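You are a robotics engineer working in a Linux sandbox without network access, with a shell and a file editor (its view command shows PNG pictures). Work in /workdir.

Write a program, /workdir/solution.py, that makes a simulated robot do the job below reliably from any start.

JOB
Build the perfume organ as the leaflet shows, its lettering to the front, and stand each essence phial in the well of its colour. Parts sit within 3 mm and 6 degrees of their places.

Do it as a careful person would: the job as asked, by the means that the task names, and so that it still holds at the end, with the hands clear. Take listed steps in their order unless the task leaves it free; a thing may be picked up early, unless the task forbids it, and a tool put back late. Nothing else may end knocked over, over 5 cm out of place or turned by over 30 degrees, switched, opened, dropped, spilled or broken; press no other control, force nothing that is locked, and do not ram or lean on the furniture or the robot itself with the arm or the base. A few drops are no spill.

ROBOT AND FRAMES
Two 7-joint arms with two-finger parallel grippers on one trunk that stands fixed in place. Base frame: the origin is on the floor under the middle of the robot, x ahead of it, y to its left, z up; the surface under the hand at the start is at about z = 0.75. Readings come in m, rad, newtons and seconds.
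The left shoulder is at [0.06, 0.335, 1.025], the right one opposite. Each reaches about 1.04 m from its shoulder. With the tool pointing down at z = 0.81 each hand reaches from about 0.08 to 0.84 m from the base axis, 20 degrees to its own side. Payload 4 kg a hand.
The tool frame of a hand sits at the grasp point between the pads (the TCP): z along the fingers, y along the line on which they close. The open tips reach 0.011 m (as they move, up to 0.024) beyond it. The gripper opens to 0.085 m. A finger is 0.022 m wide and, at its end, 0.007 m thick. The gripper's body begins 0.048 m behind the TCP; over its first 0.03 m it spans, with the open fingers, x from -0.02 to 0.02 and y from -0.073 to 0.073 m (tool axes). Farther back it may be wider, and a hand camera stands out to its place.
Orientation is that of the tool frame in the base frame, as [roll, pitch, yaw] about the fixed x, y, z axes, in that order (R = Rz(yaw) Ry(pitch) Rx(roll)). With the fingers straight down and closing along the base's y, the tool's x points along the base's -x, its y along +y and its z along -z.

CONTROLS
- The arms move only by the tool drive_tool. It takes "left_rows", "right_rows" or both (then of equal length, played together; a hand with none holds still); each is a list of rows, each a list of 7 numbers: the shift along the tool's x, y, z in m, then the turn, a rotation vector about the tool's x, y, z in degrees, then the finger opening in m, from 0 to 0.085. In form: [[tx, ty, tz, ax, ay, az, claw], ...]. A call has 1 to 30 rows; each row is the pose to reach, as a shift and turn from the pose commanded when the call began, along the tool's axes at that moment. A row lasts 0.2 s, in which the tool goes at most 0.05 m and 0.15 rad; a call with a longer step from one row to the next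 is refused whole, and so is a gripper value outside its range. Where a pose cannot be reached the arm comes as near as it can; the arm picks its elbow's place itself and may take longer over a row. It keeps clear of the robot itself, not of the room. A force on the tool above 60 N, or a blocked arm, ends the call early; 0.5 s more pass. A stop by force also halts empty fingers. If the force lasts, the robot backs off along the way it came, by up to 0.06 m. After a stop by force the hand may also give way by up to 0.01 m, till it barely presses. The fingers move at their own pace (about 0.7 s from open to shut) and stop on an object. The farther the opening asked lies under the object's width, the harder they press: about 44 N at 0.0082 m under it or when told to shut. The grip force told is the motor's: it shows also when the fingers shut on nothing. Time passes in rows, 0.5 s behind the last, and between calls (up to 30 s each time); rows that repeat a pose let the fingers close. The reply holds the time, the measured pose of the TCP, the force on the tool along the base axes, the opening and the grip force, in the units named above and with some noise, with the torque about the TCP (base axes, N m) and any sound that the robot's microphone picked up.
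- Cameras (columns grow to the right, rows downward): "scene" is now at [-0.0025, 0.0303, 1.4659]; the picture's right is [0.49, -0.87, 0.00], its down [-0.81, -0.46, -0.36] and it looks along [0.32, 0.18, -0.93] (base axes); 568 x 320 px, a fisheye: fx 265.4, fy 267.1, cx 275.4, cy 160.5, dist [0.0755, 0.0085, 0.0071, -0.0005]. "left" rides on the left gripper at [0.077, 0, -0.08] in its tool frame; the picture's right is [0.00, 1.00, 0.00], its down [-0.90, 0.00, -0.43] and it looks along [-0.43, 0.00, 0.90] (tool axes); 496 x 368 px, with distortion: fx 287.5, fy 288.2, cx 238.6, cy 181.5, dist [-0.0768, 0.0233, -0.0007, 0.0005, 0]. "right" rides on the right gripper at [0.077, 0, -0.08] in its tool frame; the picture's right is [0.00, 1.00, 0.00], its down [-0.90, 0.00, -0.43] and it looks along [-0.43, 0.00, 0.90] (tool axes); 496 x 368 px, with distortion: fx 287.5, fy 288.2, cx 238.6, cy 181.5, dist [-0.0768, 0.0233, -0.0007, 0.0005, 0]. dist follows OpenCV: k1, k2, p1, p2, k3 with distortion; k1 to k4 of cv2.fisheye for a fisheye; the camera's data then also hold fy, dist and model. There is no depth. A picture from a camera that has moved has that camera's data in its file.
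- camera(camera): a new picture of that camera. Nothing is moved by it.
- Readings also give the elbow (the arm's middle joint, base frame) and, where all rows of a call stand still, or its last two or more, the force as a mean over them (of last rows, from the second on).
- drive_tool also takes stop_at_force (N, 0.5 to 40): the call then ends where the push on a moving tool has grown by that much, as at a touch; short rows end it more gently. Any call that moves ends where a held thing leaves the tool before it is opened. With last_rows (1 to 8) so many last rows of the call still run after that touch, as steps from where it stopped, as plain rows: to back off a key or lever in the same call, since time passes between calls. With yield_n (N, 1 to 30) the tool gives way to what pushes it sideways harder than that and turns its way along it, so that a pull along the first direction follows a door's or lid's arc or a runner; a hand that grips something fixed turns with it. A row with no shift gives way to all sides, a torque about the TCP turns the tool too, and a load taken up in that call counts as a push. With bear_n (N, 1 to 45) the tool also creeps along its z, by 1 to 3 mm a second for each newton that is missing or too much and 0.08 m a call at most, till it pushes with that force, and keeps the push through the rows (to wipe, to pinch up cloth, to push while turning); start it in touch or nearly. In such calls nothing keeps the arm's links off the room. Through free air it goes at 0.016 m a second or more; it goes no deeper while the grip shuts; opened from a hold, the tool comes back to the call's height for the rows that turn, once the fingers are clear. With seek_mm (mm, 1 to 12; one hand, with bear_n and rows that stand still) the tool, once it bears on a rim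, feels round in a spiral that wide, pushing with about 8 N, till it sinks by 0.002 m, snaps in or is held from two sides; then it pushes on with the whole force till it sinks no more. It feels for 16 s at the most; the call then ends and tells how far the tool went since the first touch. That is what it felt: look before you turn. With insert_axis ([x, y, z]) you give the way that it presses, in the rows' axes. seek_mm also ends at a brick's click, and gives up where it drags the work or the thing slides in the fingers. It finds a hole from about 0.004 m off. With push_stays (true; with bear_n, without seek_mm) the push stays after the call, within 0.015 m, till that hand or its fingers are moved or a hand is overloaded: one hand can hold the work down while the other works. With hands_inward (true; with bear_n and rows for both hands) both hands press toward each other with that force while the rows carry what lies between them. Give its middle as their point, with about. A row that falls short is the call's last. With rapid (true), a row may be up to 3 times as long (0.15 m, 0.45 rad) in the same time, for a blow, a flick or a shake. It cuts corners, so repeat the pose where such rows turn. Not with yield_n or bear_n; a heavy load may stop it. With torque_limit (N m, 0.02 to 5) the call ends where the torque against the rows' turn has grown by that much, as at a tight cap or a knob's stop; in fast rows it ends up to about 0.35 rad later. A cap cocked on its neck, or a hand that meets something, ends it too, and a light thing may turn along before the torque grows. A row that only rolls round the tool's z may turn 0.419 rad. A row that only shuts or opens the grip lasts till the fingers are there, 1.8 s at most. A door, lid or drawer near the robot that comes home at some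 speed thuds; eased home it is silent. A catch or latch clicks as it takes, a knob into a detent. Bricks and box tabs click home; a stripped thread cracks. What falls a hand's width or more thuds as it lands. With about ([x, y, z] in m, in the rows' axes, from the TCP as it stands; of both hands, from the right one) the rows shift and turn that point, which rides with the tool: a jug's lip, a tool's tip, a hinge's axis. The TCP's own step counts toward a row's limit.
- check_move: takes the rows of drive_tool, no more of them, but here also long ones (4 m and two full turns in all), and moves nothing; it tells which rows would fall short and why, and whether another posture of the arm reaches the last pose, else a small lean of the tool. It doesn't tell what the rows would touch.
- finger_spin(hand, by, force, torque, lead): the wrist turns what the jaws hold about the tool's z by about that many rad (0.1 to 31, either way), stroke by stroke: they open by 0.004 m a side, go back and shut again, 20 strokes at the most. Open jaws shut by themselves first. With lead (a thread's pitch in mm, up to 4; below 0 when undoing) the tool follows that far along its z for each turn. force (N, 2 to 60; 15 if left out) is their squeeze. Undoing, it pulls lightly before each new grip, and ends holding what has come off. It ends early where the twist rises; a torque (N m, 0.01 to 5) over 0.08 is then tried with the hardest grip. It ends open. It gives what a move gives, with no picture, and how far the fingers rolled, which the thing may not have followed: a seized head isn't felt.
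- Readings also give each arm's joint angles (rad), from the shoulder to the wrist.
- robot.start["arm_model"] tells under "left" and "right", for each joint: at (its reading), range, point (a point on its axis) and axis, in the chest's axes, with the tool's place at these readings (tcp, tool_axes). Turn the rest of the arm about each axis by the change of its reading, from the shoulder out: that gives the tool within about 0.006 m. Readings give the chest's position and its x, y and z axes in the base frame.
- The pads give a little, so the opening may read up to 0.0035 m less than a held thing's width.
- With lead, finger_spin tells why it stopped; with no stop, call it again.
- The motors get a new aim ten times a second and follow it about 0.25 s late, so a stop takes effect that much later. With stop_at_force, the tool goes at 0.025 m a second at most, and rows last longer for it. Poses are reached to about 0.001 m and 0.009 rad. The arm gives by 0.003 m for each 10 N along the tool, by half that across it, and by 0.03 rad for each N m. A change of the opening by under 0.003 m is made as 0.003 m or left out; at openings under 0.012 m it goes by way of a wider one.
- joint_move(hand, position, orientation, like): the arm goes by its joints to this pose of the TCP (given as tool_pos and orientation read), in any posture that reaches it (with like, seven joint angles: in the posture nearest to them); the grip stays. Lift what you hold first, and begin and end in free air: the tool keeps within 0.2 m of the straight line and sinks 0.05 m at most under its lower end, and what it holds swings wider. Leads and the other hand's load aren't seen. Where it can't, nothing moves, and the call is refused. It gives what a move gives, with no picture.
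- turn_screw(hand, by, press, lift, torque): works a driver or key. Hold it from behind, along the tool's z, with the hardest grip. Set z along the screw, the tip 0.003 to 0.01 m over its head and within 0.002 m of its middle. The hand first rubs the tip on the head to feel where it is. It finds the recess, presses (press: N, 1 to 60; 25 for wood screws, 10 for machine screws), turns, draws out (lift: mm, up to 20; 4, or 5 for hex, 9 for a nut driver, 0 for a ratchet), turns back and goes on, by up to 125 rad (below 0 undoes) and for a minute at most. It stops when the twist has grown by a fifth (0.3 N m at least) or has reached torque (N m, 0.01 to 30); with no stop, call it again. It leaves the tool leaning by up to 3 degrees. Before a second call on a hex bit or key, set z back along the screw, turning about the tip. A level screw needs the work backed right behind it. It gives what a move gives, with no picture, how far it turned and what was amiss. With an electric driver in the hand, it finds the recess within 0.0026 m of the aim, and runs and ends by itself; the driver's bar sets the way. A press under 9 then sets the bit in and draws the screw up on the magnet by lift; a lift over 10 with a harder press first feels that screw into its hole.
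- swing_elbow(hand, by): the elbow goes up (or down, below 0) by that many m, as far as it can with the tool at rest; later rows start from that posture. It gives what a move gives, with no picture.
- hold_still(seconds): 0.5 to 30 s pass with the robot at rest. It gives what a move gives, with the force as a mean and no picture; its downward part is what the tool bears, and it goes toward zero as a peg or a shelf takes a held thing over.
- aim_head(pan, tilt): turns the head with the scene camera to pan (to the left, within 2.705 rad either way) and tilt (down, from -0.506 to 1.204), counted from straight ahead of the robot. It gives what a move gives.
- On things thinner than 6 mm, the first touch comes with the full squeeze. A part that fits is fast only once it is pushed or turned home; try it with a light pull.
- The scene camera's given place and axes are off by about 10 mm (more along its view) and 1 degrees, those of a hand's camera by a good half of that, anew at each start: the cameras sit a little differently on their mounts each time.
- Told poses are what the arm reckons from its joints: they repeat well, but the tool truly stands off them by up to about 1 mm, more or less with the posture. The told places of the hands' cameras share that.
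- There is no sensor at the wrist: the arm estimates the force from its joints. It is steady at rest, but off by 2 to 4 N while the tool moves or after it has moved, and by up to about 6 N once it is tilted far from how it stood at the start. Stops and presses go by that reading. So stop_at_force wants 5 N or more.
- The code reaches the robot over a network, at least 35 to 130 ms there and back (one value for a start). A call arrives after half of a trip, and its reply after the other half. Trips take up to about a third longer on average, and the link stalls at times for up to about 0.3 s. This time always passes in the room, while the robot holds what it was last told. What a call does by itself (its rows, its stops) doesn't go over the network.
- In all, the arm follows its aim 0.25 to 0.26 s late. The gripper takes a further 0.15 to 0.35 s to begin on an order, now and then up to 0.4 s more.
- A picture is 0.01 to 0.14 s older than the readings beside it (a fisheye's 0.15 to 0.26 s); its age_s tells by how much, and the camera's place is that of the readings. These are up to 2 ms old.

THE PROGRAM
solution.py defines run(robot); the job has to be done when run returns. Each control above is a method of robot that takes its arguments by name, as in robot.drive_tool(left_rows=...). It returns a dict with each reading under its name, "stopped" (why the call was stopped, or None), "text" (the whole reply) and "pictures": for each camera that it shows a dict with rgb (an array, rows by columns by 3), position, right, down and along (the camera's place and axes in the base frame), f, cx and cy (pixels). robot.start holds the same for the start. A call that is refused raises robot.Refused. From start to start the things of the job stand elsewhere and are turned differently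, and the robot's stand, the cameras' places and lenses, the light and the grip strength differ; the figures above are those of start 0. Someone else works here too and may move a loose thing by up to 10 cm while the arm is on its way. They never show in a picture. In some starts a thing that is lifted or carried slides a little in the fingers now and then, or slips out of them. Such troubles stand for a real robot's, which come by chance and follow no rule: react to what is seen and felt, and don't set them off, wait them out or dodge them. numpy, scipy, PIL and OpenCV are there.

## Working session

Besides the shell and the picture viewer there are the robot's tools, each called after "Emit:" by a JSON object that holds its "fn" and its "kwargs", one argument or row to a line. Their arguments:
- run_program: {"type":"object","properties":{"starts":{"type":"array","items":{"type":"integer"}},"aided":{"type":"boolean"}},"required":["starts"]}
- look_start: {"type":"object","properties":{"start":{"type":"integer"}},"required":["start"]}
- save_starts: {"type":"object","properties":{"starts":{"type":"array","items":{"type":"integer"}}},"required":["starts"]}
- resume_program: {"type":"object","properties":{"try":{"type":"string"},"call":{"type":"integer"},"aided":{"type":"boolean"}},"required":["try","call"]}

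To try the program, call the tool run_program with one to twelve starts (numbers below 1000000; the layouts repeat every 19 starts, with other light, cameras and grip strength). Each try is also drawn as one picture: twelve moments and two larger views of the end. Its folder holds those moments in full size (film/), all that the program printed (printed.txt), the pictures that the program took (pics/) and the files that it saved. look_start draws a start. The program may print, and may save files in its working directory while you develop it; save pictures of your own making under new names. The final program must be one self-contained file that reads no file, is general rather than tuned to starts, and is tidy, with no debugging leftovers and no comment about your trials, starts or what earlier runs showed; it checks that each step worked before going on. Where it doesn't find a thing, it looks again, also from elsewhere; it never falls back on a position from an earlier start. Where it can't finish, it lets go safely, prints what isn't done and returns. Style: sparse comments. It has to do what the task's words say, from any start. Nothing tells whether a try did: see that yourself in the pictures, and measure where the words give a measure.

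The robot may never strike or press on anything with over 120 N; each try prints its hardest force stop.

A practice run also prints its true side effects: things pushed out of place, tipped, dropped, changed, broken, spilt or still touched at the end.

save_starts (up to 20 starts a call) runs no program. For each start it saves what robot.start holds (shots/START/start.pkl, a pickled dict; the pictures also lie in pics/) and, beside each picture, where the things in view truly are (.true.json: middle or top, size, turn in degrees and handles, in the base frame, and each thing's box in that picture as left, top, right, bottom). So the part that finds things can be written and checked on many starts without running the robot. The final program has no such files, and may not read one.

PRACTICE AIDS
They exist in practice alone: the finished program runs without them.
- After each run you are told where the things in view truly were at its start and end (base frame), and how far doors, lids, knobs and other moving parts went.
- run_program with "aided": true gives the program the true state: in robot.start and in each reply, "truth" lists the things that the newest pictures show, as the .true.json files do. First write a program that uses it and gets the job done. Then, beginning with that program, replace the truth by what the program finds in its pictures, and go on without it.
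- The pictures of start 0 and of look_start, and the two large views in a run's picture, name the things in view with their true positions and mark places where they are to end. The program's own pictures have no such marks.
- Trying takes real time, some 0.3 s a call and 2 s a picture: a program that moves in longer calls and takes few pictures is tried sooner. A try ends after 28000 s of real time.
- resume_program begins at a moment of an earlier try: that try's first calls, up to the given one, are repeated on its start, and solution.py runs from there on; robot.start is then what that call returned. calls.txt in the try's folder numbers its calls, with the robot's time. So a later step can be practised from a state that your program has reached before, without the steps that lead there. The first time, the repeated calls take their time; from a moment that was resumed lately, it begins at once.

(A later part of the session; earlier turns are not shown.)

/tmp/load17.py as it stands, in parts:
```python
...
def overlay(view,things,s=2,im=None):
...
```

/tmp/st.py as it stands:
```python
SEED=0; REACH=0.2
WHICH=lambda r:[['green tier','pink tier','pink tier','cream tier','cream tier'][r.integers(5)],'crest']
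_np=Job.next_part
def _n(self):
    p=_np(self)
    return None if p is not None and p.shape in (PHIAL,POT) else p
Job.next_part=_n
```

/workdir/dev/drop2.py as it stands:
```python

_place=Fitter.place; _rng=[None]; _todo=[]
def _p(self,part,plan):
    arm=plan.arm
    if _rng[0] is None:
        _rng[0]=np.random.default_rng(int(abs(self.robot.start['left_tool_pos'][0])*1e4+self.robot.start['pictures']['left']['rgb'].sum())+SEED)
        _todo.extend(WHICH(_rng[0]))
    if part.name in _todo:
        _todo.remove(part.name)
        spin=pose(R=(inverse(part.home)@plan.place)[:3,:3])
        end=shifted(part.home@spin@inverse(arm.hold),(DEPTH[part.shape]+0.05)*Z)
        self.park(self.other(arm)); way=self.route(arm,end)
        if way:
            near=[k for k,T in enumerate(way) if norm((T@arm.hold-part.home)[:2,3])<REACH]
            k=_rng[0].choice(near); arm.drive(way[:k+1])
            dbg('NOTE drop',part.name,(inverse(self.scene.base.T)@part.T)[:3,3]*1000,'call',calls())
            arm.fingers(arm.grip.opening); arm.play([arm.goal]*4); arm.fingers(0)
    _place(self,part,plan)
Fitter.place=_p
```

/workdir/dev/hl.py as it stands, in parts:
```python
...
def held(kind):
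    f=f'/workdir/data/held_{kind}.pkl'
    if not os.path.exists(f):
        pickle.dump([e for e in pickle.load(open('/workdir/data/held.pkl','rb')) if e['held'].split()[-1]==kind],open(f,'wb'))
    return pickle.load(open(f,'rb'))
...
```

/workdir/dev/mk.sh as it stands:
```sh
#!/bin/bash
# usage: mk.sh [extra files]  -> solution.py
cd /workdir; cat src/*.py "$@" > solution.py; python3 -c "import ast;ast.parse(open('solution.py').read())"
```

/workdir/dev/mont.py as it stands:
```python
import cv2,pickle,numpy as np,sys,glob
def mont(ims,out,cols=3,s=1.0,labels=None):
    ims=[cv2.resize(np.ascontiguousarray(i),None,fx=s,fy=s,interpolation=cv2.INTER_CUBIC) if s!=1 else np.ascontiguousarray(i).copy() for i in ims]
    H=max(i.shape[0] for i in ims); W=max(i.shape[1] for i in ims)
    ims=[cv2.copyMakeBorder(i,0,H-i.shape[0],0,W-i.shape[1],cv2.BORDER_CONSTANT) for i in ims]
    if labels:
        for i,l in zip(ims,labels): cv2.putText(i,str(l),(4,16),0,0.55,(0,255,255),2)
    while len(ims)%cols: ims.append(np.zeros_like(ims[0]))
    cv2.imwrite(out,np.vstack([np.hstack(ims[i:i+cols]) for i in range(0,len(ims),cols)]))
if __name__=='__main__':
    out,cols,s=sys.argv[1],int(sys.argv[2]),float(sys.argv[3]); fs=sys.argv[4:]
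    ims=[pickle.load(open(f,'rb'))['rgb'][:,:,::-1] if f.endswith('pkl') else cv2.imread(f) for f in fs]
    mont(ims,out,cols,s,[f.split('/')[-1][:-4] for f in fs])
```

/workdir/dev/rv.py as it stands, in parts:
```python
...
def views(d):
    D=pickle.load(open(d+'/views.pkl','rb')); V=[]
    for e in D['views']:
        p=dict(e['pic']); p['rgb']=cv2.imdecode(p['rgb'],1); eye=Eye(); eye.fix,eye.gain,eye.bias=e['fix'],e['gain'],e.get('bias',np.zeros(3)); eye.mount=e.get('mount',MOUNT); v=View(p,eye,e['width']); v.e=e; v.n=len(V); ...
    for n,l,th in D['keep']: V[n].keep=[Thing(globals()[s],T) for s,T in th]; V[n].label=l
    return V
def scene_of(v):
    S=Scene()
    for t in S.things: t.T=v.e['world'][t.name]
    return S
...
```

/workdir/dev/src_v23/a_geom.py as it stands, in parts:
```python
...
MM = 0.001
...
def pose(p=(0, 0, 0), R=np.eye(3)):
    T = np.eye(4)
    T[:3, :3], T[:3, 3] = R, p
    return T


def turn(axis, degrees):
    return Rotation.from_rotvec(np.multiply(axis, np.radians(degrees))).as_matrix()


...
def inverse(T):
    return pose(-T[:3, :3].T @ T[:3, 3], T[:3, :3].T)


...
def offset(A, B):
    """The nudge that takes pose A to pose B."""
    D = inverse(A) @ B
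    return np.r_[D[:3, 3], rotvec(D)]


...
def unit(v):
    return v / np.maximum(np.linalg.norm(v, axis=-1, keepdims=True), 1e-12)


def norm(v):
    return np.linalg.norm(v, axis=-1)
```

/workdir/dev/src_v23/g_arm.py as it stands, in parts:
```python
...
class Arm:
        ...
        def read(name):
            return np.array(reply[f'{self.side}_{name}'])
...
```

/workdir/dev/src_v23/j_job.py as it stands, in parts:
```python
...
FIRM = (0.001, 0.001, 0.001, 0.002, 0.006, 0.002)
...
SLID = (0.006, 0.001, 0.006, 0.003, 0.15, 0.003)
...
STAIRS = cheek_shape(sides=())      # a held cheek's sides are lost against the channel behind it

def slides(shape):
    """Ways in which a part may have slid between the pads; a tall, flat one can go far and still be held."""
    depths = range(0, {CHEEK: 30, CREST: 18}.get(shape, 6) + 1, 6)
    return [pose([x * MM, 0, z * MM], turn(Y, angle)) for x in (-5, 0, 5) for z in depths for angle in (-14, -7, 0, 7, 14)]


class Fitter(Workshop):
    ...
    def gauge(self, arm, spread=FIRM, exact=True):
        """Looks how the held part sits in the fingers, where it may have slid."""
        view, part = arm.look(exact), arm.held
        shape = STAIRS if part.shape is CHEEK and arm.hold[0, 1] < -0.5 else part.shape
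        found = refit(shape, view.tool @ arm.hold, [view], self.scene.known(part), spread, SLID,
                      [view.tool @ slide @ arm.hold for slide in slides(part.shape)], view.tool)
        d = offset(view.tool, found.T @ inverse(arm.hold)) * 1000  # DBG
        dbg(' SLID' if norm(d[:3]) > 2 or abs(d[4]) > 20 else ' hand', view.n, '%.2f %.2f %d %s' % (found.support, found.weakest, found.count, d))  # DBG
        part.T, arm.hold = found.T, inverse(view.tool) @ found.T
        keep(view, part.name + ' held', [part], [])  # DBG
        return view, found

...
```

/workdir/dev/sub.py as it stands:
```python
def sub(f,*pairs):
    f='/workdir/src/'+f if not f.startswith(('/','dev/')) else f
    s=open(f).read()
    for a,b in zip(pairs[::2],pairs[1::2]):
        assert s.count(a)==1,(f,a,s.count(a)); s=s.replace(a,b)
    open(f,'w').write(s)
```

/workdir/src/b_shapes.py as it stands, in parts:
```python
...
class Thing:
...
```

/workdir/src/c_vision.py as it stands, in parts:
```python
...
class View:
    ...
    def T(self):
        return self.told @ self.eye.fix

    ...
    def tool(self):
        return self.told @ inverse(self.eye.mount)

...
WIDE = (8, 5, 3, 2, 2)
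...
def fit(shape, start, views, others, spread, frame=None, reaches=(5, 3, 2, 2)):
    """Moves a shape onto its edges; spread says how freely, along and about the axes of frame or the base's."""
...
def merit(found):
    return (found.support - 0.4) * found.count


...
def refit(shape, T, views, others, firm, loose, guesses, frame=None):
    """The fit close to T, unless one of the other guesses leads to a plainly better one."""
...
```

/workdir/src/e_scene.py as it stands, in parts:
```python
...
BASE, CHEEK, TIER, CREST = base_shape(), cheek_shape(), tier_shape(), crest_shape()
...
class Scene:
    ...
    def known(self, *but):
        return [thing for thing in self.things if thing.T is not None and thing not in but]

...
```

```bash
cd /workdir && cp -r src dev/src_v24 && cat dev/load.py dev/t_f1.py dev/rv.py; sed -n 1,200p runs/043_start147/log.txt | grep -n -A32 "^left cheek" | cut -c1-170 | head -70
```

```text
import sys,glob,pickle,time,os; sys.path.insert(0,'/workdir/dev')
exec("".join(open(f).read() for f in sorted(glob.glob("/workdir/src/*.py"))))
dbg=lambda *a:None; seen=keep=lambda *a:None
from mont import mont
np.set_printoptions(precision=2,suppress=True,linewidth=170)
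STARTS=sorted(int(f.split('/s')[-1][:-4]) for f in glob.glob('/workdir/data/s*.pkl'))
def load(k,cal=False):
    d=pickle.load(open(f'/workdir/data/s{k}.pkl','rb')); eyes={'left':Eye(),'right':Eye()}; V=[]
    if cal:
        for s,f in pickle.load(open(f'/workdir/data/c{k}.pkl','rb'))['fix'].items(): eyes[s].fix=f
    for e in d['log']:
        p=dict(e['pic']); p['rgb']=cv2.imdecode(p['rgb'],1); v=View(p,eyes[e['side']],e['width']); v.tag,v.side,v.e,v.n=e["tag"],e["side"],e,len(V); V.append(v)
    return V,eyes,d['truth']
def bgr(v): return np.uint8(v.rgb[:,:,::-1]).copy()
def overlay(view,things,s=2,im=None):
    im=cv2.resize(bgr(view),None,fx=s,fy=s,interpolation=cv2.INTER_CUBIC) if im is None else im
    for thing in things:
        if thing.T is None: continue
        m=Matches(view,thing,[t for t in things if t is not thing],2)
        if not len(m.points): continue
        uv=view.project(apply(thing.T,m.points)); e=m.linearise(thing.T)[0]
        for a,w,r in zip(uv,m.weight,e): cv2.circle(im,tuple(int(x) for x in (a+.5)*s*16-8),14,(0,255,0) if w>.5 and abs(r)<.9 else (0,0,255),-1,cv2.LINE_AA,4)
    return im
WOOD_=np.array([118,88,72.])
def loadn(k):
    V,eyes,tr=load(k,True); c=pickle.load(open(f'/workdir/data/c{k}.pkl','rb'))
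    P=np.array([[x,y,14] for x in range(-90,91,10) for y in range(-60,101,10)])*MM
    for s in ('right','left'):
        cs=np.array([c_ for c_ in (v.colour(apply(c['base'][s],P)) for v in V if v.side==s) if c_ is not None]); eyes[s].gain=WOOD_/np.median(cs,0)
    return V,eyes,tr,c
def world(k):
    S=Scene(); w=pickle.load(open(f'/workdir/data/w{k}.pkl','rb'))
    for p in S.things: p.T=w[p.name]
    return S
exec(open('/workdir/dev/rv.py').read().split("if __name__")[0])
dbg=lambda *a:print(*a)
d=sys.argv[1]; ns=list(range(int(sys.argv[2]),int(sys.argv[3])+1)); V=views(d); vs=[V[n] for n in ns]; S=scene_of(vs[0]); S.level=S.base.T[2,3]
t=time.time(); S.review(vs,around(pose([float(sys.argv[4]),float(sys.argv[5]),0]),0.22)); print('time',time.time()-t,[p.name for p in S.missing()],[p.name for p in S.parts if p.placed])
mont([overlay(v,S.known(),1.3) for v in vs],'/workdir/v/a.png',3)
# usage: rv.py run_dir out n n n ...  : overlays of the logged views
exec(open('/workdir/dev/load.py').read())
def views(d):
    D=pickle.load(open(d+'/views.pkl','rb')); V=[]
    for e in D['views']:
        p=dict(e['pic']); p['rgb']=cv2.imdecode(p['rgb'],1); eye=Eye(); eye.fix,eye.gain,eye.bias=e['fix'],e['gain'],e.get('bias',np.zeros(3)); eye.mount=e.get('mount',MOUNT); v=View(p,eye,e['width']); v.e=e; v.n=len(V); v.side=e['side']; v.keep=[]; v.label=''; V.append(v)
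    for n,l,th in D['keep']: V[n].keep=[Thing(globals()[s],T) for s,T in th]; V[n].label=l
    return V
def scene_of(v):
    S=Scene()
    for t in S.things: t.T=v.e['world'][t.name]
    return S
if __name__=='__main__':
    V=views(sys.argv[1]); s=float(sys.argv[2]); ns=[int(a) for a in sys.argv[3:]]
    mont([overlay(V[n],V[n].keep,s) for n in ns],'/workdir/v/a.png',max(1,min(len(ns),int(4/s))),labels=['%d %s'%(n%len(V),V[n].label) for n in ns])
26:left cheek left 6.3 call 65
27-  confirm left cheek [28] 0.80 0.87 182 hue 0.5 [-0.4 -0.2 -0.1 -1.4 -0.2  0. ]
28-    nb right cheek 28 0.87 155
29-    nb yellow phial 28 0.94 114
30-    nb green phial 28 0.95 105
31-    nb purple phial 28 0.88 134
32-    nb brown phial 28 0.89 86
33-  confirm left cheek [29] 0.88 0.88 179 hue 0.5 [ 0.1 -0.2 -0.  -1.4  0.2  0.9]
34-   refit | 0.75 0.65 155 [ 0.1 -0.4  0.3  0.6 -0.7 -0.6] | 0.76 0.85 156 [ 0.3 -0.2  0.2  3.6 -2.9 -2.5]
35-  confirm left cheek [30] 0.75 0.65 155 hue 0.5 [-0.1  0.4  0.3 -0.6  0.7 -0.6]
36- grip 10.1 [ 0.5 -0.7  0.3]
37-TROUBLE 77 ('the left cheek slipped out of the fingers',) None
38-  confirm right cheek [31, 32, 33, 34, 35, 36] 0.87 0.83 1249 hue 0.1 [ 0.2  0.2 -0.3  0.1 -1.4  4. ]
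39-  confirm base [31, 32, 33, 34, 35, 36] 0.99 0.97 576 hue 0.0 [-0.3 -0.6 -1.3 -1.1  0.3  1. ]
40-  confirm yellow phial [31, 32, 33, 34, 35, 36] 0.90 0.88 490 hue 0.6 [ 0.  -0.1 -0.7 -0.9  0.4  0. ]
41-  confirm green phial [31, 32, 33, 34, 35, 36] 0.88 0.85 494 hue 0.5 [-0.  -0.1 -0.6 -1.8  2.1  0. ]
42-  confirm white phial [31, 32, 33, 34, 35, 36] 0.87 0.85 409 hue 0.0 [-0.3 -0.3 -0.8 -0.2  1.  -0. ]
43-  confirm orange phial [31, 32, 33, 34, 35, 36] 0.89 0.86 486 hue 0.2 [-0.4 -0.  -0.9  3.4  1.9  0. ]
44-  confirm red phial [31, 32, 33, 34, 35, 36] 0.92 0.89 278 hue 0.1 [-0.6 -0.5 -0.9  1.5  1.4  0. ]
45-  confirm purple phial [31, 32, 33, 34, 35, 36] 0.79 0.74 509 hue 0.0 [ 0.1 -0.  -0.9 -2.3  1.5 -0. ]
46-  confirm pink phial [31, 32, 33, 34, 35, 36] 0.89 0.84 488 hue 0.0 [-0.3 -0.1 -0.6 -0.1  2.1 -0. ]
47-  confirm blue phial [31, 32, 33, 34, 35, 36] 0.91 0.88 453 hue 0.4 [-0.3 -0.3 -1.1 -1.5  3.3 -0. ]
48-  confirm brown phial [31, 32, 33, 34, 35, 36] 0.81 0.78 489 hue 0.1 [ 0.1 -0.1 -0.9 -2.7  1.8 -0. ]
49-  confirm black phial [31, 32, 33, 34, 35, 36] 0.85 0.80 439 hue 0.2 [-0.3 -0.3 -1.1 -0.6  2.7 -0.1]
50-  confirm teal phial [31, 32, 33, 34, 35, 36] 0.91 0.87 468 hue 0.0 [-0.4 -0.1 -0.7  0.6  2.1  0. ]
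51-  confirm grey phial [31, 32, 33, 34, 35, 36] 0.81 0.78 414 hue 0.0 [-0.6 -0.3 -0.8  0.   1.5 -0.1]
52-  confirm strip pot [31, 32, 33, 34, 35, 36] 0.90 0.92 158 hue 0.4 [-0.5 -0.7 -0.8  0.   0.5 -0. ]
53-   refit | 0.48 0.32 15 [ 5.4  2.1 -0.6  0.4  0.1 13.7] | 0.90 0.40 19 [   4.     7.3   -4.8    5.7 -163.6    2.8]
54-   refit | 0.17 0.16 462 [ 2.   2.7 -1.3  2.8 -0.6 42.5] | 0.28 0.21 489 [  0.7   2.9  -6.3  25.8 107.3 -19.9]
55-  found left cheek 0.80 hue 0.0 lean 0 [ 626.9 -169.   758.2]
56:left cheek left 6.2 call 92
57-  confirm left cheek [37] 0.87 0.92 193 hue 0.8 [-0.3  0.   0.4 -2.1  0.6 -4.4]
58-    nb right cheek 37 0.85 156
59-    nb yellow phial 37 0.95 113
60-    nb green phial 37 0.96 108
61-    nb purple phial 37 0.89 134
62-    nb brown phial 37 0.95 86
63-  confirm left cheek [38] 0.86 0.60 179 hue 0.5 [ 0.  -0.9 -0.7 -0.5  0.1  1.7]
64-  confirm left cheek [39] 0.79 0.87 156 hue 1.1 [ 0.2  0.3  0.   0.7 -0.5  0.2]
65- grip 10.1 [ 1.3 -0.4  0. ]
66-   refit | 0.22 0.13 49 [ 0.4  1.8  0.1 -1.1 -0.   0. ] | 0.43 0.26 77 [ -0.2  31.  -28.  207.7   0.    0.1]
67- hand 40 0.22 0.13 49 [-1.6 -0.4  0.9 -0.   1.1 -0. ]
68- seat 1.00 73 [ 1.4  1.3  0.2  0.2 -0.1 -2.4]
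69-   refit | 0.25 0.00 49 [ 0.1  0.6 -0.3 -0.4 -0.   0. ] | 0.44 0.16 61 [ -0.5  19.4 -25.7 145.4   0.1   0.1]
70- hand 41 0.25 0.00 49 [-0.4 -0.1  0.6  0.   0.4 -0. ]
71- seat 1.00 79 [ 0.  -0.1  0.1  0.4 -0.  -2. ]
72-   refit | 0.27 0.12 47 [ 0.1 -0.2 -0.2 -6.9 -0.   0. ] | 0.48 0.17 61 [ -0.3  10.1 -23.3  68.4  -0.    0.1]
73- hand 42 0.27 0.12 47 [-0.2 -0.1  0.5  0.   6.9 -0. ]
74- high 20.6 [ 0.   3.1 20.3  2.9  6.   1.6]
75- BLOCKED [ 0.2  3.2 20.7  9.2  6.3  2.2] [ 0.9 -1.5  1.4] stopped in row 10 
76- SEEK [ 1.   5.2 18.4  5.4 -0.  -3.5] [-0.6 -1.9  5.2] None
77-   refit | 0.27 0.09 46 [ 0.1  0.6  0.3  4.4 -0.   0. ] | 0.52 0.18 61 [ -0.6  13.7 -23.  101.5   0.2   0.1]
78- hand 43 0.27 0.09 46 [-0.4 -0.1 -0.2  0.  -4.4 -0. ]
79- high 19.7 [ 1.   5.9 18.9 10.1 -0.  -4.4]
80-   refit | 0.27 0.22 51 [-1.1 -0.4  0.3 -0.8  0.1 -0.1] | 0.49 0.15 61 [ -0.7  11.9 -23.1  94.6   0.2   0.1]
81- hand 44 0.27 0.22 51 [ 0.2  1.1 -0.4 -0.   0.8  0.1]
82- seat 1.00 84 [-0.2 -0.2  0.1  0.1 -0.  -0.9]
83-   refit | 0.21 0.02 51 [ 0.2  0.7 -0.5 -0.1  0.   0. ] | 0.42 0.28 68 [ -0.8  16.2 -25.7  50.7  -0.1   0.7]
84- hand 45 0.21 0.02 51 [-0.4 -0.2  0.8 -0.   0.1 -0. ]
85- seat 1.00 81 [-0.3  0.2  0.1  0.2 -0.   2.2]
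86-   refit | 0.22 0.00 51 [-0.  -0.6 -0.  -9.7  0.   0. ] | 0.41 0.27 71 [ -0.8  16.4 -25.2  64.1  -0.    0.4]
87- hand 46 0.22 0.00 51 [-0.1  0.   0.3 -0.   9.7  0. ]
88- high 22.4 [ 0.6 -0.3 21.5 -9.9  5.6  1.1]
```

```bash
cd /workdir && sed -n 88,110p runs/043_start147/log.txt | cut -c1-170; cat > dev/t_sl.py <<'EOF'
exec(open('/workdir/dev/rv.py').read().split("if __name__")[0])
V=views(sys.argv[1]); ims=[]
for n in map(int,sys.argv[2:]):
    v=V[n]; S=scene_of(v); part=[p for p in S.parts if p.name==v.e['held']][0]; hold=v.e['grip']
    shape=STAIRS if part.shape is CHEEK and hold[0,1]<-0.5 else part.shape
    t=time.time()
    res=[]
    for x in (-15,-10,-5,0,5,10,15):
        for z in range(0,31,6):
            for a in (-21,-14,-7,0,7,14,21):
                f=fit(shape,v.tool@pose([x*MM,0,z*MM],turn(Y,a))@hold,[v],S.known(part),SLID,v.tool,WIDE); res.append((merit(f),x,z,a,f))
    res.sort(key=lambda r:-r[0]); print(n,shape is STAIRS,hold[:3,3]*1000,'%.1fs'%(time.time()-t))
    for m,x,z,a,f in res[:4]: print('  ',x,z,a,'%.2f %.2f'%(f.support,f.weakest),f.count,offset(v.tool,f.T@inverse(hold))*1000)
    ims.append(overlay(v,[Thing(part.shape,res[0][4].T)],1.3))
mont(ims,'/workdir/v/a.png',3)
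EOF
python3 dev/t_sl.py runs/043_start147 40 41 46
```

```text
 high 22.4 [ 0.6 -0.3 21.5 -9.9  5.6  1.1]
 BLOCKED [ 0.7  0.9 21.6 -1.   4.4 -0.2] [-0.9  0.3  1. ] stopped in row 5 (
 SEEK [ 1.  -1.5 20.4 -5.6  6.4 13.3] [ 1.  -0.1  3.3] None
   refit | 0.27 0.06 59 [ 0.4  5.1 -0.3 51.2 -0.1  0.1] | 0.69 0.67 61 [  0.4  -8.  -15.5 -29.   -0.2   0.2]
 SLID 47 0.69 0.67 61 [12.9 -0.4 11.   0.1 29.  -0.3]
 high 7.6 [  1.4  -9.5   4.8 -34.9   6.   13.2]
   refit | 0.60 0.63 60 [-0.1 -0.3  0.2 -2.6 -0.   0.1] | 0.75 0.78 59 [ -0.2  -3.1   1.2 -29.3   0.1  -0.1]
 hand 48 0.60 0.63 60 [-0.1  0.1 -0.1 -0.   2.6 -0.1]
 seat 1.00 75 [-0.  -0.2  0.   0.1 -0.   0.5]
   refit | 0.66 0.60 60 [ 0.  -0.2  0.1 -2.4 -0.   0. ] | 0.76 0.85 59 [ -0.   -2.7   1.1 -26.1   0.1  -0.1]
 hand 49 0.66 0.60 60 [-0.1 -0.   0.  -0.   2.4 -0.1]
 seat 1.00 90 [ 0.2  0.1  0.2  0.3 -0.1 -0.7]
 SLID 50 0.80 0.95 59 [-0.8 -0.3  0.   0.  55.1 -0.1]
 high 9.6 [  0.4  -2.2   5.5 -50.5   4.4  -3.2]
 BLOCKED [-0.1  2.2  3.8  3.6  4.  -2.4] [ 1.3 -0.8  0.7] stopped in row 14 
 SEEK [ -1.2  -4.9   2.1 -58.3  -2.6  22.8] [-7.4 -1.   9.1] None
 SLID 51 0.84 0.87 59 [  0.5   0.4  -0.7  -0.  -49.    0. ]
 high 1.6 [-1.5 -0.5  0.9 -8.6 -2.  22.6]
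  confirm left cheek [52] 0.89 0.96 185 hue 0.5 [-0.1 -0.4  1.  -0.9 -0.1  3.3]
right cheek right 3.3 call 137
  confirm right cheek [53] 0.86 0.85 217 hue 0.1 [-0.4  0.1 -0.2  0.7  1.1 -3.7]
    nb yellow phial 53 0.94 84
    nb purple phial 53 0.90 86
40 True [59.4  -0.   62.51] 4.9s
   10 12 0 0.93 0.97 61 [ 11.49   0.05  15.16  -0.04 -43.67   0.41]
   10 18 0 0.93 0.97 61 [ 11.49   0.05  15.16  -0.04 -43.69   0.41]
   15 6 -7 0.93 0.97 61 [ 11.49   0.05  15.15  -0.07 -43.93   0.41]
   15 12 -7 0.93 0.97 61 [ 11.49   0.04  15.15  -0.07 -43.93   0.39]
41 True [57.83 -0.37 63.34] 4.9s
   15 6 0 0.95 0.97 61 [ 13.17   0.32  14.35  -0.03 -44.76  -0.05]
   15 6 -7 0.92 0.97 61 [ 13.17   0.32  14.36  -0.02 -45.02  -0.03]
   15 12 -7 0.91 0.96 61 [ 13.17   0.32  14.36  -0.04 -45.05  -0.03]
   10 18 -7 0.91 0.96 61 [ 13.16   0.32  14.38  -0.06 -44.83  -0.03]
46 True [56.81  0.33 64.44] 5.2s
   15 12 7 0.71 0.71 59 [13.32 -0.33 11.31  0.07 61.29 -0.16]
   10 18 0 0.70 0.71 59 [13.32 -0.33 11.32  0.09 61.13 -0.14]
   15 12 -7 0.70 0.71 59 [13.31 -0.33 11.36  0.08 59.46 -0.15]
   10 18 7 0.69 0.71 59 [13.32 -0.34 11.31  0.08 61.31 -0.13]
```

```bash
cd /workdir && python3 - <<'EOF'
exec(open('/workdir/dev/sub.py').read())
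sub('j_job.py','''def slides(shape):
    """Ways in which a part may have slid between the pads; a tall, flat one can go far and still be held."""
    depths = range(0, {CHEEK: 30, CREST: 18}.get(shape, 6) + 1, 6)
    return [pose([x * MM, 0, z * MM], turn(Y, angle)) for x in (-5, 0, 5) for z in depths for angle in (-14, -7, 0, 7, 14)]
''','''def slides(shape, tool):
    """Ways in which a part may have slid down between the pads; a tall, flat one can go far and still be held."""
    down = unit(-tool[2, :3] * [1, 0, 1])
    depths = range(0, {CHEEK: 30, CREST: 18}.get(shape, 6) + 1, 6)
    return [pose((depth * down + aside * np.cross(Y, down)) * MM, turn(Y, angle))
            for aside in (-5, 0, 5) for depth in depths for angle in (-14, -7, 0, 7, 14)]
''','slides(part.shape)]','slides(part.shape, view.tool)]')
EOF
cat > dev/t_sl2.py <<'EOF'
exec(open('/workdir/dev/rv.py').read().split("if __name__")[0])
# compare old and new slide guesses on all logged held views whose kept fit was poor
import re
def old(shape):
    depths = range(0, {CHEEK: 30, CREST: 18}.get(shape, 6) + 1, 6)
    return [pose([x * MM, 0, z * MM], turn(Y, angle)) for x in (-5, 0, 5) for z in depths for angle in (-14, -7, 0, 7, 14)]
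for d in sorted(glob.glob('/workdir/runs/04[0-3]_*')):
    if not os.path.exists(d+'/log.txt'): continue
    L=open(d+'/log.txt').read().split('\n'); ns=[]
    for l in L:
        m=re.match(r' (SLID|hand) (\d+) ([\d.]+) ',l)
        if m and (m[1]=='SLID' or float(m[3])<0.5): ns.append(int(m[2]))
    if not ns: continue
    V=views(d)
    for n in ns:
        v=V[n]; S=scene_of(v); part=[p for p in S.parts if p.name==v.e['held']][0]; hold=v.e['grip']
        shape=STAIRS if part.shape is CHEEK and hold[0,1]<-0.5 else part.shape
        r=[refit(shape,v.tool@hold,[v],S.known(part),FIRM,SLID,[v.tool@s@hold for s in g],v.tool) for g in (old(part.shape),slides(part.shape,v.tool))]
        if norm(offset(r[0].T,r[1].T)*[1,1,1,.05,.05,.05])>0.001 or r[1].support<0.5:
            print(d[-12:],n,part.name,*['| %.2f %d %s'%(f.support,f.count,(offset(v.tool,f.T@inverse(hold))*1000)[[0,2,4]]) for f in r],flush=True)
EOF
timeout 560 python3 dev/t_sl2.py | cut -c1-150 | head -60
```

```text
042_start135 281 white phial | 0.46 97 [-0.16  0.44 -3.55] | 0.46 97 [-0.16  0.44 -3.55]
042_start137 84 crest | 0.98 55 [-0.92  1.94 20.59] | 0.98 50 [-0.03  0.44 -0.94]
043_start147 40 left cheek | 0.22 49 [-1.64  0.9   1.08] | 0.93 61 [ 11.49  15.16 -43.93]
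043_start147 41 left cheek | 0.25 49 [-0.42  0.64  0.43] | 0.92 61 [ 13.18  14.4  -45.87]
043_start147 42 left cheek | 0.28 47 [-0.21  0.52  0.64] | 0.96 61 [13.22 13.35  6.87]
043_start147 43 left cheek | 0.27 46 [-0.38 -0.26 -0.16] | 0.95 61 [13.04 12.07  5.73]
043_start147 44 left cheek | 0.27 51 [ 0.17 -0.4   0.75] | 0.96 61 [13.5  12.31 10.6 ]
043_start147 45 left cheek | 0.21 51 [-0.41  0.79  0.12] | 0.73 59 [12.98 12.14 59.26]
043_start147 46 left cheek | 0.22 51 [-0.15  0.33  0.38] | 0.70 59 [13.32 11.31 61.28]
043_start147 47 left cheek | 0.69 61 [12.92 10.99 29.01] | 0.71 59 [13.04 10.58 56.03]
```

```bash
cd /workdir && dev/mk.sh dev/dbg.py dev/drop2.py /tmp/st.py && cp /tmp/st.py dev/st_drop.py
```

```text
(no output)
```

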